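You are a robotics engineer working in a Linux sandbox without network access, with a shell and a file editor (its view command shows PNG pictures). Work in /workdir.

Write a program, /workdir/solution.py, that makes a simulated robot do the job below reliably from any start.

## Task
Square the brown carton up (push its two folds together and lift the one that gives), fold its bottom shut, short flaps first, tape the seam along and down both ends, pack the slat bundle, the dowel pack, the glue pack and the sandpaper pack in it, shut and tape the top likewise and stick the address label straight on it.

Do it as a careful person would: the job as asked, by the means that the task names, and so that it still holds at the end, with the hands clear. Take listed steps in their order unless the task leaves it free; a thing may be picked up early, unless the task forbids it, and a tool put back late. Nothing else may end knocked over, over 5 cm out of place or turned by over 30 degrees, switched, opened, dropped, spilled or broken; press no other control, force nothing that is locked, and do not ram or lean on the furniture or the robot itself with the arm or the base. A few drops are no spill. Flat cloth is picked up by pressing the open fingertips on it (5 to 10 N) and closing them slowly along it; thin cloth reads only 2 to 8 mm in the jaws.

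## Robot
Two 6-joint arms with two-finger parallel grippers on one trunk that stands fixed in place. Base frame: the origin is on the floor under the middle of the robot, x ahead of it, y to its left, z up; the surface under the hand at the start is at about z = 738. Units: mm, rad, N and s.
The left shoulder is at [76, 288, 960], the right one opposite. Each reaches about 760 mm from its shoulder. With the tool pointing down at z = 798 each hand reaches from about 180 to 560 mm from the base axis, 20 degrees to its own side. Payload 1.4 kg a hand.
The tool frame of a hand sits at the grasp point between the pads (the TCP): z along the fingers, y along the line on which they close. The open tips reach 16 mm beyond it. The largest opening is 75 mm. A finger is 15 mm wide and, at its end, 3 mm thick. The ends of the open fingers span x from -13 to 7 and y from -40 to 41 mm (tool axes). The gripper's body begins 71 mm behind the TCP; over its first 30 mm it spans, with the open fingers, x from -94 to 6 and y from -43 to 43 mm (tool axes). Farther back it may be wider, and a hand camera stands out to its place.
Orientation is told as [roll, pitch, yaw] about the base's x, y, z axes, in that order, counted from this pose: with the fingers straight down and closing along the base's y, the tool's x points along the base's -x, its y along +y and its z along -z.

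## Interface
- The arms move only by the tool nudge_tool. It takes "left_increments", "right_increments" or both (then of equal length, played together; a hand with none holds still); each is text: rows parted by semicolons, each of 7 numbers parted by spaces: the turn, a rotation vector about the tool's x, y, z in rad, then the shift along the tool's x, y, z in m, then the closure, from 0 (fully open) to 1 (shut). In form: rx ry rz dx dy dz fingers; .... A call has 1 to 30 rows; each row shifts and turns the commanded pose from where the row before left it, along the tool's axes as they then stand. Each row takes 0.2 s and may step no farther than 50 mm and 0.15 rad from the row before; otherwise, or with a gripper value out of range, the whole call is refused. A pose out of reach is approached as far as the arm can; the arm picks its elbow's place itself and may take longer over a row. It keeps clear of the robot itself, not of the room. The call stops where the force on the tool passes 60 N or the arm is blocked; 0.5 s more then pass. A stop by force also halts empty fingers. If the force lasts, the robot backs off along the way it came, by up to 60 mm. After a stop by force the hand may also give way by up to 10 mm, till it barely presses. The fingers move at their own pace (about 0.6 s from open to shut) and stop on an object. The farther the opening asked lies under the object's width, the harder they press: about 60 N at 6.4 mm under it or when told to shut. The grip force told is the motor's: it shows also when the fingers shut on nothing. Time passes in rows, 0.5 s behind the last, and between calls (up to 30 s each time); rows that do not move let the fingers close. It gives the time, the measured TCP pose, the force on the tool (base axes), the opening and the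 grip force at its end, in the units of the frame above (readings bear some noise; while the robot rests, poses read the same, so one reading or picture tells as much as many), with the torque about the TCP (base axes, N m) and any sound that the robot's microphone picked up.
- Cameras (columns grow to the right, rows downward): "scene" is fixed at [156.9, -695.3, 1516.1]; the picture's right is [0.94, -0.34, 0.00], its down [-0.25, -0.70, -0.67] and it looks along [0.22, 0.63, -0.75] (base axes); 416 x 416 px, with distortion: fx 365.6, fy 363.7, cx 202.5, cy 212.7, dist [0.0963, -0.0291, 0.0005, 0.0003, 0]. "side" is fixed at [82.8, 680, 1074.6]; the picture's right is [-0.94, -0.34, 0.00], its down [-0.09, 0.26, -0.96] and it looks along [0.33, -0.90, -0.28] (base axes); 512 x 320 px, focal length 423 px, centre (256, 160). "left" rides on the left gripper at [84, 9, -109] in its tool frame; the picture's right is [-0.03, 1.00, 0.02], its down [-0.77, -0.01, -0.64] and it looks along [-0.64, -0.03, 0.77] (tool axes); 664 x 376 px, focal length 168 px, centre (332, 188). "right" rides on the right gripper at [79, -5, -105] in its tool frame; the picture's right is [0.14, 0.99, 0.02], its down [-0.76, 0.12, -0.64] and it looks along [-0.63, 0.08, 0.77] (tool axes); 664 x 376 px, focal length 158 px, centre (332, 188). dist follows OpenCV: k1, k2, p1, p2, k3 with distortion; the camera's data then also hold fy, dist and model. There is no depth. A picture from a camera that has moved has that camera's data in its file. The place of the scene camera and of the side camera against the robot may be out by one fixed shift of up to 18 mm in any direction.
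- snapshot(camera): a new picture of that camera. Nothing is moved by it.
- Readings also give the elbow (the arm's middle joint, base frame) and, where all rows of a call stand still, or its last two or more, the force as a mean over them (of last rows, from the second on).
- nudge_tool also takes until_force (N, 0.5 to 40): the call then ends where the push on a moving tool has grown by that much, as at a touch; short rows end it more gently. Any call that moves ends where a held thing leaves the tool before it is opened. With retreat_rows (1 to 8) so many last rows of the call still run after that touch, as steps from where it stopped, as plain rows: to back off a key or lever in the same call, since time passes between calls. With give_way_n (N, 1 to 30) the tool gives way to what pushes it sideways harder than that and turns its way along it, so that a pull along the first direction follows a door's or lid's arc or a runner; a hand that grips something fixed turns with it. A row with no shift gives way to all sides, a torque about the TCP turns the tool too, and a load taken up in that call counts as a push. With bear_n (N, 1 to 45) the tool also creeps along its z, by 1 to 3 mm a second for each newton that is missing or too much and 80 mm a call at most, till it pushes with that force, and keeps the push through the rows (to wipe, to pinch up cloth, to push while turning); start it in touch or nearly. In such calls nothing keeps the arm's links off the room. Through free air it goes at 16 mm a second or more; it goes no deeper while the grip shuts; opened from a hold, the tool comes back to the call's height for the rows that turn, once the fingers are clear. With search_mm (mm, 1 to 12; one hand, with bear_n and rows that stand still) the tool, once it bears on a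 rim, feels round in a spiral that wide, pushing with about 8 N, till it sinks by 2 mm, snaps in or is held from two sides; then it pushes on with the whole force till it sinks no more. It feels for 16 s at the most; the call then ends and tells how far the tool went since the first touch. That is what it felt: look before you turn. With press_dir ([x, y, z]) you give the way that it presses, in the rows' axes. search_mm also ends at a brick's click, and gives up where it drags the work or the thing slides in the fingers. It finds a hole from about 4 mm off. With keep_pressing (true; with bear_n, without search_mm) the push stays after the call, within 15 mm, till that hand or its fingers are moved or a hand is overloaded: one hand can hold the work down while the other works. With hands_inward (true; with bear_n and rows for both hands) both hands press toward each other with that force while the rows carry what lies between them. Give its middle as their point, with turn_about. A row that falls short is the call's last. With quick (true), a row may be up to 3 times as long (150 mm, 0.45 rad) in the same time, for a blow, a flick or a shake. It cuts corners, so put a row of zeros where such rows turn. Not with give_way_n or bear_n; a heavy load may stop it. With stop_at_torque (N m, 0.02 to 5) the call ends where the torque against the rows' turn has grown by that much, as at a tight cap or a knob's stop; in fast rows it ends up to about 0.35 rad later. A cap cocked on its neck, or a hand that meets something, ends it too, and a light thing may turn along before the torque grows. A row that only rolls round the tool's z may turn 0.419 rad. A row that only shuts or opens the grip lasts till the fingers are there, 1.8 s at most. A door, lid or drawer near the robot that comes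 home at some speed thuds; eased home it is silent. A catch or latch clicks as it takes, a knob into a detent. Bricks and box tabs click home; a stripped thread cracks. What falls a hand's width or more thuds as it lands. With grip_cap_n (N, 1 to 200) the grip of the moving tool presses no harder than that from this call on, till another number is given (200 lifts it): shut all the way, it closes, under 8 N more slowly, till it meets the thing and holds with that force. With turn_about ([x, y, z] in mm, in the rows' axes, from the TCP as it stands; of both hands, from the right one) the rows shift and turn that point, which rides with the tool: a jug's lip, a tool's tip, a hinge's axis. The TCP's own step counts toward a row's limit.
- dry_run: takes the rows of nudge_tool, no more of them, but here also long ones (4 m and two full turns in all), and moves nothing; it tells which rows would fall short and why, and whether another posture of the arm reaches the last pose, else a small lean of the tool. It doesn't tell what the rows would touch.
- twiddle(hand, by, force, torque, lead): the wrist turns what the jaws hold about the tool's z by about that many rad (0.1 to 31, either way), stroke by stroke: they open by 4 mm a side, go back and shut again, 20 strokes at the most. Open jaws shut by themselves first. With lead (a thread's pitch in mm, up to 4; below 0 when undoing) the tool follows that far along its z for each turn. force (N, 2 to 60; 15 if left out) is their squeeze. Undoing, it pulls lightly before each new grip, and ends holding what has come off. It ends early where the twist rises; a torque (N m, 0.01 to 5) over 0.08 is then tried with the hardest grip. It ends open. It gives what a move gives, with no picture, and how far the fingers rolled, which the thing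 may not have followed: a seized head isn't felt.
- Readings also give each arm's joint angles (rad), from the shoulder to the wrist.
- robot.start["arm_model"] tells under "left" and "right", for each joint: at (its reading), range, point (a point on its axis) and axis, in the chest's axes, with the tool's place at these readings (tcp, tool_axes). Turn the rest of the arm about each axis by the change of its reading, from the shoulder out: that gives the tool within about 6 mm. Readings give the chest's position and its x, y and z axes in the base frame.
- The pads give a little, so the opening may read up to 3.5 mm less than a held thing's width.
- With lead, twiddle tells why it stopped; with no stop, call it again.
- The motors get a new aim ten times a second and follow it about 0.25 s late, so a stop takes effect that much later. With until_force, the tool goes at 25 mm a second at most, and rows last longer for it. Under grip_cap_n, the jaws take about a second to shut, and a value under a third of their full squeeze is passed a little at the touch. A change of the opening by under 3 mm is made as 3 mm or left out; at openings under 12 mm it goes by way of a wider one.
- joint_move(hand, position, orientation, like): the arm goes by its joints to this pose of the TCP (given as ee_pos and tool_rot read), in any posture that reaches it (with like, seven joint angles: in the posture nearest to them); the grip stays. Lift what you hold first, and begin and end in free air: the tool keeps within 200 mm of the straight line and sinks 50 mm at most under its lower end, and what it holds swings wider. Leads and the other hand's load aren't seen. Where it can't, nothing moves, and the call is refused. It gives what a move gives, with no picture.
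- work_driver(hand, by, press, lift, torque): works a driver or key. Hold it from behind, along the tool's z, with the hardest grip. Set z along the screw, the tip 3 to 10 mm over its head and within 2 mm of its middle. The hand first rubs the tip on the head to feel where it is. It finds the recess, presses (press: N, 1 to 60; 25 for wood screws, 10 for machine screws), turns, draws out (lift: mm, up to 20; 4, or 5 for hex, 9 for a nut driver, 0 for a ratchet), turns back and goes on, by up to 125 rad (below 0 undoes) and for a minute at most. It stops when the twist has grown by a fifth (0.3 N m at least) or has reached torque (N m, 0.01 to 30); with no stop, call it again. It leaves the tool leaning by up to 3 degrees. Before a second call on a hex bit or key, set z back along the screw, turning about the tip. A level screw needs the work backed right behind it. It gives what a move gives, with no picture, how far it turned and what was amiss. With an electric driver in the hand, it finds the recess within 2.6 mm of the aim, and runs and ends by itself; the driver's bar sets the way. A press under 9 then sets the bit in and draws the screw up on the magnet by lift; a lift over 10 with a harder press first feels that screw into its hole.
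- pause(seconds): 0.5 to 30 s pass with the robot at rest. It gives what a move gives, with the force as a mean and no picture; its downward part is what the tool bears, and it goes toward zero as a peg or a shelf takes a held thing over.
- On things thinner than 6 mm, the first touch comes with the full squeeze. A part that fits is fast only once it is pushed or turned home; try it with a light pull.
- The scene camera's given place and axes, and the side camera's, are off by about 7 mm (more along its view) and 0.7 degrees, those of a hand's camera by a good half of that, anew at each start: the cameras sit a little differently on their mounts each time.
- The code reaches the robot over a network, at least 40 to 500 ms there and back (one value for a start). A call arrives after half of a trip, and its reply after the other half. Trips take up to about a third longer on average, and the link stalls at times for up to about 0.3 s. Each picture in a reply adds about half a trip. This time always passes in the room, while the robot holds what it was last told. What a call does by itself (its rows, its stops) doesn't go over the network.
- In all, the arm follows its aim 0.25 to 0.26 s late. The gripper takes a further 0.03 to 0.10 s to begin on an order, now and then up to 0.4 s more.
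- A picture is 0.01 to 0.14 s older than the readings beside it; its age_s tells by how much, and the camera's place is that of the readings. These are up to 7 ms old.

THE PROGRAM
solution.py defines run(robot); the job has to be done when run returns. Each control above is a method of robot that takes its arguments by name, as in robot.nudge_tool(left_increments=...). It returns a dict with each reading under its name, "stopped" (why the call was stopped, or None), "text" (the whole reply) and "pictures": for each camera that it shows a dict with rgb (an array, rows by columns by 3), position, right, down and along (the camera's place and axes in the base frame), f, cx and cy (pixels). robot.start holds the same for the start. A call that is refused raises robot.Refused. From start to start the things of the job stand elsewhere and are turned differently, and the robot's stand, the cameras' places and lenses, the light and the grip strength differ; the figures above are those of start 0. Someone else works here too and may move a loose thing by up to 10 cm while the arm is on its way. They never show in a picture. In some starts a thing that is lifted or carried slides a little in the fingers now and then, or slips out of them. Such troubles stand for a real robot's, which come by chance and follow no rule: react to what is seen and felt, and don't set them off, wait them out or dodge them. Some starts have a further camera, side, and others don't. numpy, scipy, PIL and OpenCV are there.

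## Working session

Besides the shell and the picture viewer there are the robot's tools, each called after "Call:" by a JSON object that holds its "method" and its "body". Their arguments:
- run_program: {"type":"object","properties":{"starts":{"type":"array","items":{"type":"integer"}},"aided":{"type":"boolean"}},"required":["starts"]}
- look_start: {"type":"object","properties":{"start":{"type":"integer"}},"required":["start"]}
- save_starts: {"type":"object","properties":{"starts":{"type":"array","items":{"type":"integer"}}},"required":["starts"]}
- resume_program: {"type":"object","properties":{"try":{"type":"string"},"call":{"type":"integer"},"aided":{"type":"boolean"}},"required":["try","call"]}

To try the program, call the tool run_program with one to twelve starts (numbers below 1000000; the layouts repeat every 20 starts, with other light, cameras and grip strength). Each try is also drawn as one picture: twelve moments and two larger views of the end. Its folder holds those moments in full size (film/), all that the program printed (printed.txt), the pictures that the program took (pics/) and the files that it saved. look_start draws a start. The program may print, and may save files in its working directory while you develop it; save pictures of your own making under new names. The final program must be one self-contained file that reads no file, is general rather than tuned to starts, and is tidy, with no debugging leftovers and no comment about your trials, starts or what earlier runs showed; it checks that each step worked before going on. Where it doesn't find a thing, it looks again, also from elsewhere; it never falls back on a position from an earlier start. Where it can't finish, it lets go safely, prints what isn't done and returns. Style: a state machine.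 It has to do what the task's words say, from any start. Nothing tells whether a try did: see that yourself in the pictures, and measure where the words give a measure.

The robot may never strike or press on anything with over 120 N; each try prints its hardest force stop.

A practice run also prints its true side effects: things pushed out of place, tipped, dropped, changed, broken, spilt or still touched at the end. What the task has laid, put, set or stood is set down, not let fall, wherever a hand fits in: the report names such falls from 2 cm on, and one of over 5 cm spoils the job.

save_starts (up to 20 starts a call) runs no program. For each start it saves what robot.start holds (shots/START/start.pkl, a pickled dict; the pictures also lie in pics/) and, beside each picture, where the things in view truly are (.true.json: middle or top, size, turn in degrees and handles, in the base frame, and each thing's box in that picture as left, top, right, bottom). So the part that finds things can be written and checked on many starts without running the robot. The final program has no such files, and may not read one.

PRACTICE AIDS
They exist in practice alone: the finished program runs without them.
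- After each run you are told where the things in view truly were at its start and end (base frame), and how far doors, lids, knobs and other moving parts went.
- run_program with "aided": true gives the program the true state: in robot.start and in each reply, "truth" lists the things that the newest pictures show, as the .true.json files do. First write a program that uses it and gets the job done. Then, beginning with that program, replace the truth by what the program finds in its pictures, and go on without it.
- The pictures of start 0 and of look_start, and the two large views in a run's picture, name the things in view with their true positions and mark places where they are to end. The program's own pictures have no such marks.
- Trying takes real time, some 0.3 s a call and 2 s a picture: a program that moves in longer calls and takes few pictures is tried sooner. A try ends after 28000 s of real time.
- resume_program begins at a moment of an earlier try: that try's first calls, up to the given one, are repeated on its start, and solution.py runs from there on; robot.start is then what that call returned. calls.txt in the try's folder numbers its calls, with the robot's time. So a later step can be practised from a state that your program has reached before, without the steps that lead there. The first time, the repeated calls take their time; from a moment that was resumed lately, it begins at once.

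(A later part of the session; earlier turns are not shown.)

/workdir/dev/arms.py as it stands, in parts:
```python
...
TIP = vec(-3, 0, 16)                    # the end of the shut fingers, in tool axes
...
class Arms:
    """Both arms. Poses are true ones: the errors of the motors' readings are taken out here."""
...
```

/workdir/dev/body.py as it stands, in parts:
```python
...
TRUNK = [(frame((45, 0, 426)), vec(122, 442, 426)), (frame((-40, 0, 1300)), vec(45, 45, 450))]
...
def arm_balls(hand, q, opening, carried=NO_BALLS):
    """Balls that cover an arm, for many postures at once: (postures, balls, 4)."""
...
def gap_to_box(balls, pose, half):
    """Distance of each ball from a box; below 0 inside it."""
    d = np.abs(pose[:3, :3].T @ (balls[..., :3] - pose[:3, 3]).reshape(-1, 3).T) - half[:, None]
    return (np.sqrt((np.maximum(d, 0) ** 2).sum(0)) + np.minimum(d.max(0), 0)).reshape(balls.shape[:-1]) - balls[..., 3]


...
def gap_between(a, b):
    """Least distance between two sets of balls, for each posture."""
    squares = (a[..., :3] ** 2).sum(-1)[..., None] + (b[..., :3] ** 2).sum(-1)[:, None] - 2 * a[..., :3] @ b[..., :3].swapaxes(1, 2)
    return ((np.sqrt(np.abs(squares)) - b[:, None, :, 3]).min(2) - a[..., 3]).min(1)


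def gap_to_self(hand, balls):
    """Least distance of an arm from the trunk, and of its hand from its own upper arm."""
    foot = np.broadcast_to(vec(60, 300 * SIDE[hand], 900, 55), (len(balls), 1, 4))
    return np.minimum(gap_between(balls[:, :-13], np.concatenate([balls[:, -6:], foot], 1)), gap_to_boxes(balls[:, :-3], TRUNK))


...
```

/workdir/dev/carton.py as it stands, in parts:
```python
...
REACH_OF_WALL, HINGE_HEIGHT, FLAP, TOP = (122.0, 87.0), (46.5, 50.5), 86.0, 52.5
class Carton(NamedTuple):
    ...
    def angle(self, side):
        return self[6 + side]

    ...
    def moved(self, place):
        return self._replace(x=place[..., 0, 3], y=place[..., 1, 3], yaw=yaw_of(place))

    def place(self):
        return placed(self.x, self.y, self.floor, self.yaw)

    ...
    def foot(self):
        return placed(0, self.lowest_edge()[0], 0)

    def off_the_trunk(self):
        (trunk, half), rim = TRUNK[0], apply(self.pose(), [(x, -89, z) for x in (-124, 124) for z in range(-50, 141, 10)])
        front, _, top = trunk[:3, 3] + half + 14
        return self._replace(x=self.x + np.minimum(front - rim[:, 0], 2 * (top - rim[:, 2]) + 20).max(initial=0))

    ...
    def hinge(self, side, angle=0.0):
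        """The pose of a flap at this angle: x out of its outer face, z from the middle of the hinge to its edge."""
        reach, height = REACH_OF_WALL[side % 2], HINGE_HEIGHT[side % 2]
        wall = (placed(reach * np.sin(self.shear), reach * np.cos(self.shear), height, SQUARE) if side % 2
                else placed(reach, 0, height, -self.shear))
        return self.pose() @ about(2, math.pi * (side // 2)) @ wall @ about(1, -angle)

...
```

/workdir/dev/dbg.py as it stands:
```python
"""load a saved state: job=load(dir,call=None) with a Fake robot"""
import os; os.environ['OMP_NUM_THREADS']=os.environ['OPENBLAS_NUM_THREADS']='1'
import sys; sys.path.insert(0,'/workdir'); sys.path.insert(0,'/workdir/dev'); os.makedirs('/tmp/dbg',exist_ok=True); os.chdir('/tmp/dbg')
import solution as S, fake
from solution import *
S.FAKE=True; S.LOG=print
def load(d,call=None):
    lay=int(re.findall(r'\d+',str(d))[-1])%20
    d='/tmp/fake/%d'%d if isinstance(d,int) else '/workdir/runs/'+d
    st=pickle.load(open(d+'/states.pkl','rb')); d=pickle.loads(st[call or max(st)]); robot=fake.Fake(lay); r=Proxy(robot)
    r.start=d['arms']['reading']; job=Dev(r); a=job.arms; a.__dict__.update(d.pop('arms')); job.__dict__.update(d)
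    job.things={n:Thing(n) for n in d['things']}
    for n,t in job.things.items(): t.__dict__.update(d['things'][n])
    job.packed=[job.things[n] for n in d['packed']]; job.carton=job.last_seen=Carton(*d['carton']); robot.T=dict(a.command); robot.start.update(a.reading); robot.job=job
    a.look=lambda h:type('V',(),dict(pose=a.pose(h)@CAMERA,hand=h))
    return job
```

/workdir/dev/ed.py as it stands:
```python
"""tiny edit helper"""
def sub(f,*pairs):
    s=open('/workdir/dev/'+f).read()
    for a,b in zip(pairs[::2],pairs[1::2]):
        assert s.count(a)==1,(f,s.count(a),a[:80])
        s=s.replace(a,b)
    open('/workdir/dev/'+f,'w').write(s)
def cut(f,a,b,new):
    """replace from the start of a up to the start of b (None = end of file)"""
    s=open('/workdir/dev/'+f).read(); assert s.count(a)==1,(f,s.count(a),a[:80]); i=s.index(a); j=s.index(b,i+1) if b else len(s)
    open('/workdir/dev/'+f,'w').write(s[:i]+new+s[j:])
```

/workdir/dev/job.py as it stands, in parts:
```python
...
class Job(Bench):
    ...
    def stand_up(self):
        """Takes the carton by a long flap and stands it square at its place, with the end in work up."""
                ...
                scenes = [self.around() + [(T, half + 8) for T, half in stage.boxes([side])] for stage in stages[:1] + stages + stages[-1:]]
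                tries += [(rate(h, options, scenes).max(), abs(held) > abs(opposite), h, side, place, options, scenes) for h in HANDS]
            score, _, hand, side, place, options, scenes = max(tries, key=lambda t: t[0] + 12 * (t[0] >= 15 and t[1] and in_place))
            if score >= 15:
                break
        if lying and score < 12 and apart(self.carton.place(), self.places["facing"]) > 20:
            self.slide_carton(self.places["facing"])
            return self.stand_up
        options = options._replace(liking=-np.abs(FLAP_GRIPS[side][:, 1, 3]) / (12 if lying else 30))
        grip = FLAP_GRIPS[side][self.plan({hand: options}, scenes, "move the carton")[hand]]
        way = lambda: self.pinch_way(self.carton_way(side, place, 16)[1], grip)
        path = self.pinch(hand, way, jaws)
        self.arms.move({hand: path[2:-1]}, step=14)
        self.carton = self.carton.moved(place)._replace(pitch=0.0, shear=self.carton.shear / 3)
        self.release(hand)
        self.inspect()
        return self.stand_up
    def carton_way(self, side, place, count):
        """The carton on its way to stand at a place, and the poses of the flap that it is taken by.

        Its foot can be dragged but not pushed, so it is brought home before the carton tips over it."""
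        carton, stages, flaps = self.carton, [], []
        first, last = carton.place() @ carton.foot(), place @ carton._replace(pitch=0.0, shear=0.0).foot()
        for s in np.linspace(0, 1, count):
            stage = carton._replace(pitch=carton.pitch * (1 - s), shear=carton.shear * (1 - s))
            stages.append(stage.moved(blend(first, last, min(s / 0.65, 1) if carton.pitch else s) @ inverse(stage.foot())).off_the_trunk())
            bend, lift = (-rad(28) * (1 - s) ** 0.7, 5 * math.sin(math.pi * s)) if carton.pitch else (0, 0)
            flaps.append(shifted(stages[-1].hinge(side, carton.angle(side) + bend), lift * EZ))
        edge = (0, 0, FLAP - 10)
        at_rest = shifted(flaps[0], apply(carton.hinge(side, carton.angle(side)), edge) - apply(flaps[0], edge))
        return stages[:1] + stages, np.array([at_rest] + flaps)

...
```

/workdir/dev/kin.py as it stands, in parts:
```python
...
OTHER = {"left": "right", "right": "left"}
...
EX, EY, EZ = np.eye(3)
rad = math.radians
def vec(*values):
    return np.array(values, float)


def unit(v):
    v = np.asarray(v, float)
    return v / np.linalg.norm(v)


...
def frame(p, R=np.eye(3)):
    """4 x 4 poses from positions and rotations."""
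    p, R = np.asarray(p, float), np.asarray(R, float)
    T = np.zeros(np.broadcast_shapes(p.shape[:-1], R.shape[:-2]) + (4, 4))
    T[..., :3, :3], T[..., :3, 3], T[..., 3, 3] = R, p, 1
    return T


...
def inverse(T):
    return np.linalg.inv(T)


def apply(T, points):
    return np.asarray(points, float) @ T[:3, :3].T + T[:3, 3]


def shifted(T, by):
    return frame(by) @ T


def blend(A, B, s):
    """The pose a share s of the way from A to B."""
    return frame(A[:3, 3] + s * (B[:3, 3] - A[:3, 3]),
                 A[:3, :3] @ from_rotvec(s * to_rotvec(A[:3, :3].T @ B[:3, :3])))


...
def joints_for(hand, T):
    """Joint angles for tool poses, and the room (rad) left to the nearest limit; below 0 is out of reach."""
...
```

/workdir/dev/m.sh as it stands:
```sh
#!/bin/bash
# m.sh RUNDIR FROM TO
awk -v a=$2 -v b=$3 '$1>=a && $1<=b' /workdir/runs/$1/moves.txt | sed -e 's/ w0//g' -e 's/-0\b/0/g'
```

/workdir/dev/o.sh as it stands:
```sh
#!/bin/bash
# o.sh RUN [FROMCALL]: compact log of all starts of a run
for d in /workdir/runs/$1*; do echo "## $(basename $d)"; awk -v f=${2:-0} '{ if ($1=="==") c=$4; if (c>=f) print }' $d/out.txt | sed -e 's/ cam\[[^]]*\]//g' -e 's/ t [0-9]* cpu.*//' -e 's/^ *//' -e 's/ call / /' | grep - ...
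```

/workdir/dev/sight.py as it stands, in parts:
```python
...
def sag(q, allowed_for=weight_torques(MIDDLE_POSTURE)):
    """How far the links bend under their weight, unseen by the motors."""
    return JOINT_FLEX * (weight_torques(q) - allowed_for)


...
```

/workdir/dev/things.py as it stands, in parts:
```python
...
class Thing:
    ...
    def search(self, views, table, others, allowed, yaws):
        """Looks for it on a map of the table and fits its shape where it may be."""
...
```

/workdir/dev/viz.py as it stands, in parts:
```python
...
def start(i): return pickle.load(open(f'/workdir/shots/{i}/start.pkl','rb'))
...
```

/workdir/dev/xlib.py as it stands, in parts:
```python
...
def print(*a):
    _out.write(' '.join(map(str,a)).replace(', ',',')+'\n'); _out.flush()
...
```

```bash
cd /workdir/dev; cat > q8.py <<'E'
from dbg import *
import glob
for f in sorted(glob.glob('/workdir/runs/0[6789]*/out.txt'))+sorted(glob.glob('/workdir/runs/1*/out.txt')):
    t=open(f).read(); ms=list(re.finditer(r'>> (\d+) (\w+) hand out of reach[^(]*\(row \d+: ([^;]*); short by ([\d.]+) mm and ([\d.]+)',t))
    if not ms or not os.path.exists(f[:-7]+'states.pkl'): continue
    st=pickle.load(open(f[:-7]+'states.pkl','rb'))
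    for m in ms:
        c=[k for k in (int(m[1]),int(m[1])+1) if k in st]
        if not c: continue
        try: a=pickle.loads(st[c[0]])['arms']
        except Exception as e: continue
        h=m[2]; r=a['reading']; out=[]
        for q in (np.delete(r[h+'_joint angles'],2),joints_for(h,a['command'][h])[0]):
            b=arm_balls(h,q,r[h+'_gripper_width']); g=gap_to_box(b,*TRUNK[0])[0][:-3]; g2=gap_to_box(b,*TRUNK[1])[0]; j=g.argmin()
            o=arm_balls(OTHER[h],np.delete(r[OTHER[h]+'_joint angles'],2),0)
            out.append('plate %.0f b%d %s post %.0f b%d other %.0f'%(g[j],j,b[0,j,:3],g2.min(),g2.argmin(),gap_between(b,o)[0]))
        print(f[14:26].strip('/'),m[1],h[0],m[3][-12:],m[4],'w%.0f'%r[h+'_gripper_width'],'|',out[1],'| read',out[0].split(' b')[0])
E
python3 q8.py
```

```text
(no output)
```

```bash
cd /workdir/dev; grep -c "out of reach, app" ../runs/0[6789]*/out.txt | grep -v ":0"; python3 - <<'E'
import pickle
print(list(pickle.load(open('/workdir/runs/089_start169/states.pkl','rb'))))
E
sed -i 's/except Exception as e: continue/except Exception as e: print(e); continue/' q8.py; python3 q8.py | head -3
```

```text
../runs/070_start50/out.txt:2
../runs/070_start73/out.txt:2
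../runs/073_start110/out.txt:1
../runs/079_start10/out.txt:2
../runs/083_start149/out.txt:4
../runs/087_start149/out.txt:1
../runs/089_start147/out.txt:1
../runs/089_start154/out.txt:5
../runs/089_start169/out.txt:8
[0, 32, 48, 64, 80, 94, 123, 152, 181, 203, 235, 263, 293]
```

```bash
cd /workdir/dev; grep -n "def dsc" -A2 hook.py | cut -c1-250; cat > q8.py <<'E'
from dbg import *
import glob
for f in sorted(glob.glob('/workdir/runs/0[6789]*/out.txt'))+sorted(glob.glob('/workdir/runs/1*/out.txt')):
    t=open(f).read(); ms=list(re.finditer(r'>> (\d+) (\w+) hand out of reach[^(]*\(row \d+: ([^;]*); short by ([\d.]+) mm and ([\d.]+)[^\n]*\n([^\n]*)',t))
    if not ms: continue
    st=pickle.load(open(f[:-7]+'states.pkl','rb')); d=pickle.loads(st[max(st)]); mv=open(f[:-7]+'moves.txt').read()
    for m in ms:
        h=m[2]; p=re.findall(r'plan [^\n]*%s az(\S+) tilt(\d+) cam\[([^\]]*)\]'%h[0],t[:m.start()])[-1]; az,ti=rad(float(p[0])),rad(float(p[1])); cam=np.array(p[2].split(),float)
        z=vec(math.sin(ti)*math.cos(az),math.sin(ti)*math.sin(az),-math.cos(ti)); 
        k=re.search(r'^%s [^\n]*?%s \[([^\]]*)\][^|\n]*w(\d+)'%(m[1],h[0]),mv,re.M); tip=np.array(k[1].split(),float)+d['floor']*EZ
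        x=-unit(cam-z*(cam@z)); R=np.column_stack([x,np.cross(z,x),z]); T=frame(tip-R@TIP,R); q=joints_for(h,T)[0]
        out=[]
        for qq in (q,q-sag(q)-d['arms']['errors'][h][:6]):
            b=arm_balls(h,qq,float(k[2])); g=gap_to_box(b,*TRUNK[0])[0][:-3]; j=g.argmin(); out.append('plate %.0f b%d %s self %.0f'%(g[j],j,b[0,j,:3],gap_to_self(h,b)[0]))
        print(f[14:26].strip('/'),m[1],h[0],m[3][-12:],m[4],'w'+k[2],out[0],'| read',out[1].split(' b')[0],m[6].split()[-1][-32:-15])
E
python3 q8.py
```

```text
9:def dsc(R): z=R[:3,2]; return 'az%.0f tilt%.0f cam%s'%(np.degrees(math.atan2(z[1],z[0])),np.degrees(math.acos(np.clip(-z[2],-1,1))),R[:3,0]*10)
10-class Proxy:
11-    def __init__(s,r): s.r=r; s.n=0; s.start=r.start; s.Refused=r.Refused; s.truth={}; s.fresh={}; s.t=0
070_start50 1035 l he other arm 9.0 w0 plate 141 b19 [296 -69 953] self 80 | read plate 139 
070_start50 1037 r he other arm 4.0 w12 plate 197 b36 [169 -299 1091] self 80 | read plate 197 let_go
070_start73 265 l this posture 0.0 w30 plate 224 b36 [92 292 1118] self 80 | read plate 224 release
070_start73 708 l robot's body 4.0 w0 plate 2 b16 [170 166 876] self 2 | read plate 5 let_go>back_off
073_start110 835 r this posture 0.0 w52 plate 61 b18 [226 -500 691] self 61 | read plate 63 put_down
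079_start10 348 r this posture 0.0 w51 plate 136 b19 [324 -293 875] self 80 | read plate 139 rong_gun>put_down
079_start10 430 r this posture 0.0 w51 plate 183 b19 [371 -280 872] self 80 | read plate 186 rong_gun>put_down
083_start149 116 l robot's body 4.0 w52 plate -44 b18 [145 -229 826] self -44 | read plate -43 y_aside>go>travel
083_start149 139 l robot's body 4.0 w52 plate -45 b18 [144 -228 826] self -45 | read plate -43 y_aside>go>travel
083_start149 184 l robot's body 9.0 w52 plate -43 b18 [146 -223 826] self -43 | read plate -43 y_aside>go>travel
083_start149 206 l robot's body 4.0 w52 plate -46 b18 [143 -227 827] self -46 | read plate -42 y_aside>go>travel
087_start149 104 l robot's body 4.0 w54 plate -46 b18 [143 -231 788] self -46 | read plate -48 ry_aside>put_down
089_start147 165 r robot's body 10.0 w60 plate 23 b16 [199 -39 884] self 23 | read plate 19 pinch
089_start154 132 r robot's body 5.0 w0 plate -23 b18 [78 -441 786] self -23 | read plate -29 lide_carton>shove
089_start154 151 r robot's body 5.0 w0 plate -19 b15 [170 -441 847] self -19 | read plate -23 lide_carton>shove
089_start154 187 r robot's body 9.0 w0 plate -24 b18 [70 -440 786] self -24 | read plate -30 lide_carton>shove
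089_start154 208 r robot's body 7.0 w0 plate -16 b17 [173 -422 836] self -16 | read plate -19 lide_carton>shove
089_start154 228 r robot's body 7.0 w0 plate -17 b17 [172 -424 836] self -17 | read plate -20 lide_carton>shove
089_start169 104 l robot's body 5.0 w54 plate -48 b18 [141 -229 793] self -48 | read plate -52 ry_aside>put_down
089_start169 106 l robot's body 5.0 w54 plate -48 b18 [141 -229 793] self -48 | read plate -52 let_go>back_off
089_start169 136 l robot's body 5.0 w54 plate -40 b18 [149 -240 791] self -40 | read plate -44 e>put_down>settle
089_start169 164 l robot's body 5.0 w54 plate -45 b18 [144 -232 789] self -45 | read plate -49 ry_aside>put_down
089_start169 216 l robot's body 5.0 w54 plate -46 b18 [143 -227 795] self -46 | read plate -50 ry_aside>put_down
089_start169 218 l robot's body 8.0 w54 plate -46 b18 [143 -227 794] self -46 | read plate -50 let_go>back_off
089_start169 247 l robot's body 5.0 w54 plate -45 b18 [144 -233 791] self -45 | read plate -49 ry_aside>put_down
089_start169 276 l robot's body 4.0 w54 plate -43 b18 [146 -236 788] self -43 | read plate -47 e>put_down>settle
```

```bash
cd /workdir/dev; sed -i 's/x=-unit(cam/x=unit(cam/' q8.py; python3 q8.py | grep body | cut -c1-110
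```

```text
070_start73 708 l robot's body 4.0 w0 plate 7 b15 [146 123 881] self 7 | read plate 10 let_go>back_off
083_start149 116 l robot's body 4.0 w52 plate -33 b26 [144 -194 843] self -33 | read plate -31 y_aside>go>trav
083_start149 139 l robot's body 4.0 w52 plate -33 b26 [143 -193 843] self -33 | read plate -31 y_aside>go>trav
083_start149 184 l robot's body 9.0 w52 plate -33 b26 [145 -188 843] self -33 | read plate -31 y_aside>go>trav
083_start149 206 l robot's body 4.0 w52 plate -32 b26 [142 -192 844] self -32 | read plate -30 y_aside>go>trav
087_start149 104 l robot's body 4.0 w54 plate -49 b26 [142 -196 804] self -49 | read plate -57 ry_aside>put_do
089_start147 165 r robot's body 10.0 w60 plate 29 b15 [165 -7 903] self 29 | read plate 29 pinch
089_start154 132 r robot's body 5.0 w0 plate -2 b26 [47 -464 792] self -2 | read plate -11 lide_carton>shove
089_start154 151 r robot's body 5.0 w0 plate -6 b14 [164 -458 847] self -6 | read plate -10 lide_carton>shove
089_start154 187 r robot's body 9.0 w0 plate -3 b26 [39 -463 792] self -3 | read plate -12 lide_carton>shove
089_start154 208 r robot's body 7.0 w0 plate 6 b14 [158 -470 836] self 6 | read plate 2 lide_carton>shove
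089_start154 228 r robot's body 7.0 w0 plate 8 b14 [157 -472 836] self 8 | read plate 4 lide_carton>shove
089_start169 104 l robot's body 5.0 w54 plate -51 b26 [140 -194 810] self -51 | read plate -61 ry_aside>put_do
089_start169 106 l robot's body 5.0 w54 plate -51 b26 [140 -194 810] self -51 | read plate -61 let_go>back_off
089_start169 136 l robot's body 5.0 w54 plate -44 b26 [147 -203 808] self -44 | read plate -54 e>put_down>sett
089_start169 164 l robot's body 5.0 w54 plate -49 b26 [142 -197 806] self -49 | read plate -58 ry_aside>put_do
089_start169 216 l robot's body 5.0 w54 plate -49 b26 [142 -192 811] self -49 | read plate -59 ry_aside>put_do
089_start169 218 l robot's body 8.0 w54 plate -49 b26 [142 -192 810] self -49 | read plate -59 let_go>back_off
089_start169 247 l robot's body 5.0 w54 plate -48 b26 [143 -198 808] self -48 | read plate -58 ry_aside>put_do
089_start169 276 l robot's body 4.0 w54 plate -47 b26 [144 -201 805] self -47 | read plate -57 e>put_down>sett
```

```bash
cd /workdir/dev; cat > q9.py <<'E'
"""q9.py RUN:CALL:STATE : replays a state in the fake, prints the gap to the trunk of the commanded rows"""
from dbg import *
def play(s,tracks,**k):
    for h,tr in tracks.items():
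        b=arm_balls(h,joints_for(h,np.array(tr))[0],s.opening[h]); g=gap_to_box(b,*TRUNK[0])[:,:-3]; i,j=np.unravel_index(g.argmin(),g.shape)
        if g.min()<32 and tr[0] is not tr[-1]: print('    ',h[0],sys._getframe(2).f_code.co_name,'gaps',np.round(g.min(1)[1:]).astype(int).tolist()[-14:],'b%d'%j,b[i,j,:3],'tip',apply(tr[-1],TIP)-job.floor*EZ)
    S._play(s,tracks,**k)
Arms.play=play
for a in sys.argv[1:]:
    r,c,st=a.split(':'); job=load(r,int(c)); print(a)
    try: getattr(job,st)()
    except Trouble as e: print(e)
E
python3 q9.py 089_start169:94:clear_space 089_start154:124:lay_out 089_start147:159:stand_up | cut -c1-170; ./m.sh 089_start169 102 104;  ./m.sh 089_start154 130 132; ./m.sh 089_start147 161 165
```

```text
089_start169:94:clear_space
   1 plan move the dowel pack 23 l az-40 tilt43 cam[-3 7 -7]
     l travel gaps [132, 132, 133, 135, 136, 138, 139, 141, 138, 108, 78, 49, 25] b15 [195 -247 890] tip [223 -314 77]
     l put_down gaps [25, 25, 25, 17, 13, 12, 11, 11, 11] b17 [199 -272 860] tip [235 -316 22]
     l settle gaps [11, 11] b17 [199 -272 856] tip [235 -316 22]
     l put_down gaps [12, 12, 10, 10] b3 [188 -301 855] tip [223 -314 77]
089_start154:124:lay_out
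   0 plan push it along 34 l az-36 tilt20 cam[-10 1 -3] r az19 tilt40 cam[-8 3 -6]
     r travel gaps [120, 111, 105, 100, 98, 98, 90, 79, 69, 59, 44, 27, 12, 3] b26 [46 -469 840] tip [192 -464 50]
     l travel gaps [96, 97, 95, 94, 94, 94, 96, 97, 101, 101, 101, 102, 103, 103] b7 [202 31 857] tip [417 -102 62]
     r shove gaps [2, 0, -1] b26 [48 -465 815] tip [194 -460 25]
     r feel_table gaps [-1, -1, -1, -1] b26 [48 -465 779] tip [194 -459 -11]
     r feel_table gaps [-1, -1] b26 [48 -465 777] tip [194 -459 -13]
     r shove gaps [-64, -57, -50, -43, -36, -29, -22, -15, -8, 0, 7, 14, 21, 28] b26 [114 -391 779] tip [365 -305 -12]
     r shove gaps [77, 84, 91, 98, 105, 111, 118, 125, 131, 138, 144, 151, 157, 164] b26 [219 -317 778] tip [501 -177 -10]
089_start147:159:stand_up
   0 plan move the carton 32 r az52 tilt77 cam[7 -6 -4]
102 l [622 -34 58] e[-4 5 -16] F[-1 1 -1] w54
103 l [230 -308 63] e[1 5 -12] F[1 -2 -2] w54
104 l [235 -312 33] e[0 0 0] F[-1 2 -1] w54
130 l [421 -89 4] e[2 -2 14] F[-2 3 6] | r [190 -470 5] e[-1 -2 15] F[-10 -1 22]
131 l [420 -88 4] e[1 -1 2] F[0 1 2] | r [190 -468 5] e[0 0 2] F[1 0 1]
132 l [413 -100 8] e[0 0 0] F[0 0 0] | r [195 -461 5] e[0 0 0] F[-2 -1 1]
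161 r [287 102 250] e[50 45 68] F[-1 0 1] w60
162 r [237 58 184] e[0 1 2] F[0 0 0] w60
165 r [242 64 163] e[0 0 0] F[0 0 0] w60
```

```bash
cd /workdir/dev; ./o.sh 089_start147 150 | cut -c1-150 | head -22; ./o.sh 089_start154 90 | cut -c1-150 | head -12; ./m.sh 089_start154 100 110 | cut -c1-140; cat > /tmp/t3.py <<'E'
import sys; sys.path.insert(0,'/workdir/dev')
from dbg import *
job=load('089_start147',159)
def play(s,tracks,**k):
    for h,tr in tracks.items():
      if sys._getframe(2).f_code.co_name=='pinch' and tr[0] is not tr[-1]:
        q=joints_for(h,np.array(tr))[0]; b=arm_balls(h,q,s.opening[h]); print(np.round(q[[0,4,-1]],2).tolist()); print([apply(T,TIP)-job.floor*EZ for T in tr]); print(b[4,14:36]); print(gap_to_self(h,b),gap_to_box(b,*TRUNK[1]).min(1),gap_between(b[:,:-13],b[:,-6:]))
    S._play(s,tracks,**k)
Arms.play=play
job.stand_up()
E
python3 /tmp/t3.py | tr '\n' ' ' | tr -s ' '
```

```text
## 089_start147
== square 159
== stand_up 159
159 plan move the carton 32 r az52 tilt77
>> 165 right hand out of reach, approached as far as the arm can: row 4 (row 4: the arm would meet the robot's body; short by 10.0 mm and 0.0 rad)
TROUBLE 165 stand_up the move ended early: out of reach 32 pinch>move>play>play
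peek 166 axis 90 C(389 97 y-99 p90 s0|0 0 0 0)  [480 249 241] [242 64 163]
== recover 166
173 inspect C(388 98 y-100 p90 s0|0 -3 1 3) q0.63
== stand_up 173
173 plan move the carton 32 r az54 tilt75
188 inspect C(364 52 y-88 p0 s16|0 2 -1 8) q0.52
== stand_up 188
190 plan move the carton 29 l az-87 tilt60
204 inspect C(411 96 y-67 p0 s15|0 -4 -2 1) q0.57
== stand_up 204
207 plan move the carton 30 l az-68 tilt30
221 inspect C(339 101 y-39 p0 s14|1 -9 0 -1) q0.60
== stand_up 221
221 plan move the carton 29 l az-44 tilt60
235 inspect C(380 -10 y-65 p0 s5|1 -6 0 -1) q0.17 !! FAILED !! true C(287 45 y-68 p0 s14|0 -6 1 -1) TILT 45 
240 inspect C(380 -10 y-65 p0 s5|1 -6 0 -1) q0.16 !! FAILED !! true C(293 53 y-66 p0 s14|0 -6 0 -1) TILT 41 
## 089_start154
== lay_out 97
97 plan push it along 12 l az-72 tilt10 r az0 tilt0
TROUBLE 107 lay_out the fingers have come down on something 12 slide_carton>shove>feel_table
peek 108 axis 90 C(206 -216 y-120 p90 s88|0 0 0 0)  [414 -87 1] [191 -473 18]
== recover 108
114 inspect C(205 -219 y-121 p90 s85|0 0 0 0) q0.58
== lay_out 114
114 plan push it along 34 l az-36 tilt20 r az19 tilt40
TROUBLE 118 lay_out the carton has moved 34 slide_carton>shove>check>glance
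== recover 118
124 inspect C(206 -219 y-121 p90 s86|0 0 -1 0) q0.58
100 r [161 -500 83] e[-26 -29 32] F[0 0 0]
101 r [185 -470 52] e[-2 1 1] F[-1 -1 0]
102 l [416 -81 51] e[0 2 1] F[-1 0 -1]
105 l [415 -87 31] e[2 1 5] F[0 0 0] | r [194 -477 28] e[-1 -2 2] F[0 0 0]
106 l [414 -87 0] e[1 0 10] F[-2 4 4] | r [190 -472 15] e[-6 2 26] F[-7 9 34]
107 l [414 -87 1] e[1 0 2] F[0 2 4] | r [191 -473 18] e[-5 1 4] F[-1 0 8]
109 l [413 -84 55] e[-1 3 -6] F[0 0 -1] | r [191 -473 18] e[-5 1 4] F[-3 2 7]
110 r [171 -471 73] e[0 3 -2] F[1 -1 0]
 0 plan move the carton 32 r az52 tilt77 cam[7 -6 -4] [[1.39, 0.19, 2.75, -1.12, 2.01, -1.13], [1.33, 0.31, 2.64, -1.13, 1.96, -1.15], [1.3, 0.38, 2.56, -1.12, 1.93, -1.15]] [array([240, 61, 183]), array([240, 61, 183]), array([247, 70, 181]), array([253, 78, 178]), array([260, 87, 176]), array([267, 95, 174]), array([273, 103, 171])] [[203 12 956 22] [186 13 915 22] [180 32 966 22] [163 33 925 22] [157 52 976 22] [140 53 936 22] [155 10 952 34] [137 -14 959 36] [120 -37 966 38] [178 -37 942 12] [198 -49 933 12] [218 -62 924 12] [247 -69 912 24] [129 -14 1032 39] [108 -100 982 39] [108 -100 982 36] [106 -110 1031 36] [104 -119 1080 36] [101 -129 1128 36] [99 -138 1177 36] [83 -203 1212 42] [80 -218 1161 42]] [49 49 46 45 44 44 45] [59 59 64 70 77 79 81] [134 134 142 149 157 163 170] 
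```

```bash
cd /workdir/dev; grep "^ *\(164\|194\|195\|21[012]\|22[456]\) glance" ../runs/089_start147/out.txt | cut -c1-150; ./m.sh 089_start147 192 203 | cut -c1-120;  ./m.sh 089_start147 212 219 | cut -c1-120; ./m.sh 089_start147 226 233 | cut -c1-120
```

```text
   164 glance C(388 97 y-100 p90 s-1|4 12 1 3) q0.52 !! true C(389 97 y-99 p90 s0|0 0 0 0) 
   194 glance C(367 54 y-89 p0 s17|1 -4 2 6) q0.57
   211 glance C(408 95 y-69 p0 s14|1 -7 -4 2) q0.72
   225 glance C(339 104 y-39 p0 s15|1 -6 -0 -1) q0.61
192 l [443 99 284] e[0 1 3] F[2 0 1] w40
195 l [454 52 258] e[-1 2 4] F[2 0 0] w40
196 l [455 52 256] e[0 2 3] F[-1 0 0] w2
197 l [467 49 267] e[11 3 14] F[2 0 4] w2
198 l [461 48 260] e[5 2 7] F[0 1 1] w30
199 l [439 91 279] e[2 1 -2] F[1 0 -1] w30
200 l [363 178 258] e[3 0 1] F[0 -1 1] w30
202 r [403 -93 325] e[0 -1 1] F[0 0 -1] w30
203 r [403 -94 325] e[0 -1 1] F[0 0 -1] w30
212 l [327 78 249] e[-1 2 3] F[0 0 1] w40
213 l [327 78 248] e[-1 2 2] F[0 -1 1] w2
214 l [304 -24 262] e[-4 31 16] F[-2 5 9] w3
215 l [309 -49 249] e[1 6 3] F[0 0 1] w30
216 l [297 -29 292] e[-1 1 -2] F[-1 1 0] w30
217 l [265 91 339] e[1 0 0] F[0 -2 2] w30
219 r [463 -163 271] e[0 0 0] F[2 0 1] w30
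226 l [398 175 255] e[-1 1 2] F[-1 0 0] w40
227 l [398 176 254] e[-1 2 1] F[0 -2 0] w2
228 l [464 51 258] e[6 4 5] F[0 2 0] w2
229 l [463 51 257] e[5 4 4] F[0 0 1] w30
230 l [442 93 277] e[1 1 -3] F[0 0 -1] w30
231 l [229 89 339] e[1 1 1] F[1 0 0] w30
233 r [463 -163 271] e[0 0 0] F[0 0 0] w30
```

```bash
cd /workdir/dev; cat > /tmp/e7.py <<'E'
import sys; sys.path.insert(0,'/workdir/dev')
from ed import *
cut('job.py','''        Its foot can be dragged but not pushed''','''        edge = (0, 0, FLAP - 10)''','''        The foot of a lying carton can be dragged but not pushed, so it is brought home before the carton tips over it.
        A standing one is carried just clear of the table, with the flap bent back so far that its crease bears the weight."""
        carton, stages, flaps = self.carton, [], []
        first, last = carton.place() @ carton.foot(), place @ carton._replace(pitch=0.0, shear=0.0).foot()
        for s in np.linspace(0, 1, count):
            if carton.pitch:
                share, bend, lift = min(s / 0.65, 1), -28 * (1 - s) ** 0.7, 5 * math.sin(math.pi * s)
            else:
                share, bend, lift = (np.interp(s, (0, 0.2, 0.8, 1), values) for values in ((0, 0, 1, 1), (0, -11, -11, 0), (0, 12, 12, 0)))
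            stage = carton._replace(pitch=carton.pitch * (1 - s), shear=carton.shear * (1 - share))
            stages.append(stage.moved(blend(first, last, share) @ inverse(stage.foot())).off_the_trunk())
            flaps.append(shifted(stages[-1].hinge(side, carton.angle(side) + rad(bend)), lift * EZ))
''')
sub('job.py','''/ (12 if lying else 30))''','''/ 12)''')
E
python3 /tmp/e7.py; ./o.sh 089_start167 150 | grep -v "push \|==" | head -52 | cut -c1-120; ./o.sh 089_start165 650 | grep -v "push \|==\|roll\|heard\|part\|see " | head -22 | cut -c1-150
```

```text
## 089_start167
161 plan move the carton 31 r az52 tilt77
176 inspect C(350 58 y-87 p0 s10|0 -3 -2 1) q0.60
177 plan move the carton 29 l az-89 tilt30
190 inspect C(372 -6 y-66 p0 s-5|1 -6 -2 0) q0.64
191 plan crease a flap 27 r az27 tilt30
207 inspect C(368 -4 y-65 p0 s-4|25 -6 0 -1) q0.73
208 plan crease a flap 26 r az29 tilt30
224 inspect C(370 -4 y-65 p0 s-4|27 -6 25 -1) q0.64
224 plan fold the flaps 27 l az-65 tilt50 r az76 tilt40
TROUBLE 243 fold_short the flap hasn't gone down 27 fold_one>push_flap
peek 244 axis 15 C(355 27 y-64 p0 s-1|21 -8 62 -1) TILT 15  [329 79 241] [436 -147 169]
250 inspect C(373 -4 y-63 p0 s-1|20 -9 5 -2) q0.55 !! true C(372 -6 y-63 p0 s0|21 -8 62 -1) 
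251 plan crease a flap 27 r az33 tilt45
TROUBLE 257 fold_short the flap isn't between the fingers 27 fold_one>crease>pinch
peek 258 axis 0 C(372 -6 y-63 p0 s0|21 -8 62 -1)  [465 166 292] [333 103 246]
264 inspect C(373 -5 y-64 p0 s-1|21 -7 16 -1) q0.68 !! true C(372 -5 y-63 p0 s0|21 -8 62 -1) 
264 plan fold the flaps 52 l az-51 tilt30 r az72 tilt20
279 inspect C(366 -2 y-65 p0 s1|22 -9 75 -1) q0.73
279 plan fold the flaps 26 l az-77 tilt30 r az72 tilt20
295 inspect C(368 -1 y-65 p0 s2|60 -8 74 -3) q0.87
295 plan fold the flaps 13 l az0 tilt30 r az72 tilt10
307 inspect C(366 -2 y-63 p0 s2|93 -11 92 0) q0.64
307 plan crease a flap 23 l az-63 tilt75
323 inspect C(364 0 y-63 p0 s2|93 -10 92 42) q0.71
323 plan crease a flap 26 l az-73 tilt46
339 inspect C(361 -3 y-64 p0 s2|93 25 92 43) q0.63
339 plan fold the flaps 27 l az-82 tilt50 r az0 tilt50
357 inspect C(363 -2 y-64 p0 s3|94 53 91 41) q0.75
357 plan fold the flaps 27 l az-77 tilt30 r az14 tilt60
372 inspect C(360 -2 y-64 p0 s3|94 53 86 52) q0.68
376 plan move the tape gun 94 r az0 tilt0
391 plan tape the seam 17 l az-64 tilt36 r az26 tilt80
roll (165, -65) [165 3 -62] [0 -2 0] [-75 -1 6]
roll (140, -65) [140 2 -63] [0 -3 0] [-75 -1 6]
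roll (137, -65) [135 2 -61] [-2 -4 0] [-74 -1 7]
>> 410 heard: rip
roll (137, -32) [135 -6 -39] [-2 -1 0] [-74 -1 7]
>> 411 heard: rip
roll (137, -4) [135 -1 -7] [-2 0 0] [-74 -1 7]
roll (143, 8) [140 4 12] [-2 -3 0] [-74 -1 7]
roll (140, 36) [136 2 38] [-2 -4 0] [-75 -1 6]
roll (106, 36) [102 2 39] [-2 -5 0] [-75 -1 6]
roll (106, 11) [102 -1 12] [-2 -4 0] [-75 -1 6]
roll (106, 13) [103 -4 9] [-2 -2 -4] [-75 -1 6]
>> 417 heard: rip
roll (68, 13) [73 -3 9] [-2 0 -4] [-75 -1 6]
>> 418 heard: rip
roll (25, 13) [32 1 10] [-2 0 -3] [-75 -1 6]
>> 419 heard: rip
roll (-18, 13) [-12 0 10] [-2 0 -3] [-75 -1 6]
roll (-12, 50) [-17 3 49] [-2 -2 -3] [-75 -1 6]
## 089_start165
656 plan crease a flap 27 r az22 tilt30
673 inspect C(351 22 y-67 p0 s-2|26 -8 24 0) q0.80
673 plan fold the flaps 27 l az-51 tilt30 r az95 tilt40
691 inspect C(351 22 y-66 p0 s-3|25 -9 67 -1) q0.93
691 plan fold the flaps 27 l az0 tilt10 r az95 tilt40
707 inspect C(350 22 y-66 p0 s-2|62 -9 66 -1) q0.82
707 plan crease a flap 20 l az-65 tilt45 r az112 tilt49
727 inspect C(353 19 y-68 p0 s-2|89 -9 78 24) q0.75
727 plan crease a flap 27 l az-77 tilt46
743 inspect C(346 12 y-65 p0 s0|82 7 82 18) q0.76
743 plan crease a flap 19 r az103 tilt31
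759 inspect C(360 16 y-67 p0 s0|87 41 85 18) q0.76
759 plan fold the flaps 27 l az-98 tilt50 r az57 tilt40
782 inspect C(362 20 y-67 p0 s-1|87 38 86 51) q0.77
782 plan fold the flaps 27 l az-98 tilt50 r az0 tilt20
797 inspect C(361 18 y-67 p0 s-1|88 52 88 52) q0.69
TROUBLE 801 tape there is no room to tape the seam 4 plan>plan
peek 802 axis 180 C(358 17 y-67 p0 s0|87 52 88 52)  [433 181 221] [517 -534 112]
808 inspect C(360 18 y-67 p0 s-1|86 52 87 52) q0.72
TROUBLE 812 tape there is no room to tape the seam 3 plan>plan
peek 813 axis 180 C(359 17 y-67 p0 s0|87 52 88 52)  [436 182 227] [569 -325 144]
```

```bash
cd /workdir/dev; ls -la *.py *.sh | head -60; cat mk.sh final.sh; wc -l kin.py body.py sight.py find.py things.py carton.py arms.py plan.py bench.py job.py hook.py
```

```text
-rwxr-xr-x 1 agent agent    498 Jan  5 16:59 a.sh
-rw-r--r-- 1 agent agent   7141 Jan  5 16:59 arms.py
-rw-r--r-- 1 agent agent  27037 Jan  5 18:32 bench.py
-rw-r--r-- 1 agent agent   5868 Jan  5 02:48 body.py
-rwxr-xr-x 1 agent agent    110 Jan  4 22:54 c.sh
-rw-r--r-- 1 agent agent   1580 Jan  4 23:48 c1.py
-rw-r--r-- 1 agent agent    872 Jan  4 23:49 c2.py
-rw-r--r-- 1 agent agent   1191 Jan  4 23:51 c3.py
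-rw-r--r-- 1 agent agent   1191 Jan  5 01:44 c4.py
-rw-r--r-- 1 agent agent   5341 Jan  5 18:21 carton.py
-rw-r--r-- 1 agent agent   1960 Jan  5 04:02 cb.py
-rw-r--r-- 1 agent agent    810 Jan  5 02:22 cd.py
-rw-r--r-- 1 agent agent 132361 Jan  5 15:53 clean_082.py
-rw-r--r-- 1 agent agent    288 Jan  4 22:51 cmd.py
-rw-r--r-- 1 agent agent   1106 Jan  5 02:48 dbg.py
-rw-r--r-- 1 agent agent   2499 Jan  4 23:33 design.py
-rw-r--r-- 1 agent agent    525 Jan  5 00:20 ed.py
-rw-r--r-- 1 agent agent   1671 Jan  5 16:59 f1.py
-rw-r--r-- 1 agent agent   1354 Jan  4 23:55 f2.py
-rw-r--r-- 1 agent agent   2803 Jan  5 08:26 fake.py
-rwxr-xr-x 1 agent agent    336 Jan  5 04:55 final.sh
-rw-r--r-- 1 agent agent   9105 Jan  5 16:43 find.py
-rwxr-xr-x 1 agent agent    264 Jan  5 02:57 fk.sh
-rw-r--r-- 1 agent agent    676 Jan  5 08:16 fv.py
-rw-r--r-- 1 agent agent   1217 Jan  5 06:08 g1.py
-rw-r--r-- 1 agent agent   1063 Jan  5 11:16 g2.py
-rw-r--r-- 1 agent agent    602 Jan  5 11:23 g3.py
-rw-r--r-- 1 agent agent   1261 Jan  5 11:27 g4.py
-rw-r--r-- 1 agent agent   1032 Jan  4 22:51 gun.py
-rw-r--r-- 1 agent agent  12514 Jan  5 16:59 hook.py
-rw-r--r-- 1 agent agent  57640 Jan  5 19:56 job.py
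-rw-r--r-- 1 agent agent    731 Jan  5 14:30 k1.py
-rw-r--r-- 1 agent agent   1100 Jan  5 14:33 k2.py
-rw-r--r-- 1 agent agent   6116 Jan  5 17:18 kin.py
-rw-r--r-- 1 agent agent    438 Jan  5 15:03 l1.py
-rw-r--r-- 1 agent agent   2154 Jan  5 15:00 l2.py
-rw-r--r-- 1 agent agent   1046 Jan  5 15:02 l3.py
-rw-r--r-- 1 agent agent   1244 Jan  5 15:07 l4.py
-rw-r--r-- 1 agent agent    978 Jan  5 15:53 l5.py
-rw-r--r-- 1 agent agent    842 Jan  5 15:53 l6.py
-rw-r--r-- 1 agent agent    566 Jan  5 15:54 l7.py
-rw-r--r-- 1 agent agent   1459 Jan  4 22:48 lay.py
-rw-r--r-- 1 agent agent   1608 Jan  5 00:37 lk.py
-rw-r--r-- 1 agent agent    399 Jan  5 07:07 lv.py
-rwxr-xr-x 1 agent agent    134 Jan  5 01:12 m.sh
-rw-r--r-- 1 agent agent    922 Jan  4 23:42 m1.py
-rw-r--r-- 1 agent agent    440 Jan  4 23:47 m2.py
-rwxr-xr-x 1 agent agent    310 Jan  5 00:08 mk.sh
-rwxr-xr-x 1 agent agent    114 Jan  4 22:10 mkx.sh
-rwxr-xr-x 1 agent agent    436 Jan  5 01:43 o.sh
-rw-r--r-- 1 agent agent   1083 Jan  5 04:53 pf.py
-rw-r--r-- 1 agent agent    568 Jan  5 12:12 pk.py
-rw-r--r-- 1 agent agent   4231 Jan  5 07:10 plan.py
-rw-r--r-- 1 agent agent    354 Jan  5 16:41 q1.py
-rw-r--r-- 1 agent agent    490 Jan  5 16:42 q2.py
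-rw-r--r-- 1 agent agent    381 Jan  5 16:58 q3.py
-rw-r--r-- 1 agent agent    534 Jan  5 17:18 q4.py
-rw-r--r-- 1 agent agent   1048 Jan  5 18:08 q5.py
-rw-r--r-- 1 agent agent    657 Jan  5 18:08 q6.py
-rw-r--r-- 1 agent agent    786 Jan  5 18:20 q7.py
#!/bin/bash
# mk.sh ["python settings"]  -> development build
cd /workdir/dev; cat kin.py body.py sight.py find.py things.py carton.py arms.py plan.py bench.py job.py hook.py > ../solution.py; [ -f extra.py ] && cat extra.py >> ../solution.py; echo "$1" >> ../solution.py; python3 -m py_compile ../solution.py
#!/bin/bash
# final.sh -> clean solution.py
cd /workdir/dev; cat kin.py body.py sight.py find.py things.py carton.py arms.py plan.py bench.py job.py | grep -v -E '^\s*(LOG|PEEK|TROUBLE|NOTE\.append)\(' > ../solution.py; python3 -m py_compile ../solution.py; grep -n -E 'LOG|PEEK|NOTE|TRUE_|TROUBLE' ../solution.py; wc -l ../solution.py
   172 kin.py
   111 body.py
   176 sight.py
   154 find.py
   119 things.py
   106 carton.py
   143 arms.py
    72 plan.py
   450 bench.py
   973 job.py
   160 hook.py
  2636 total
```

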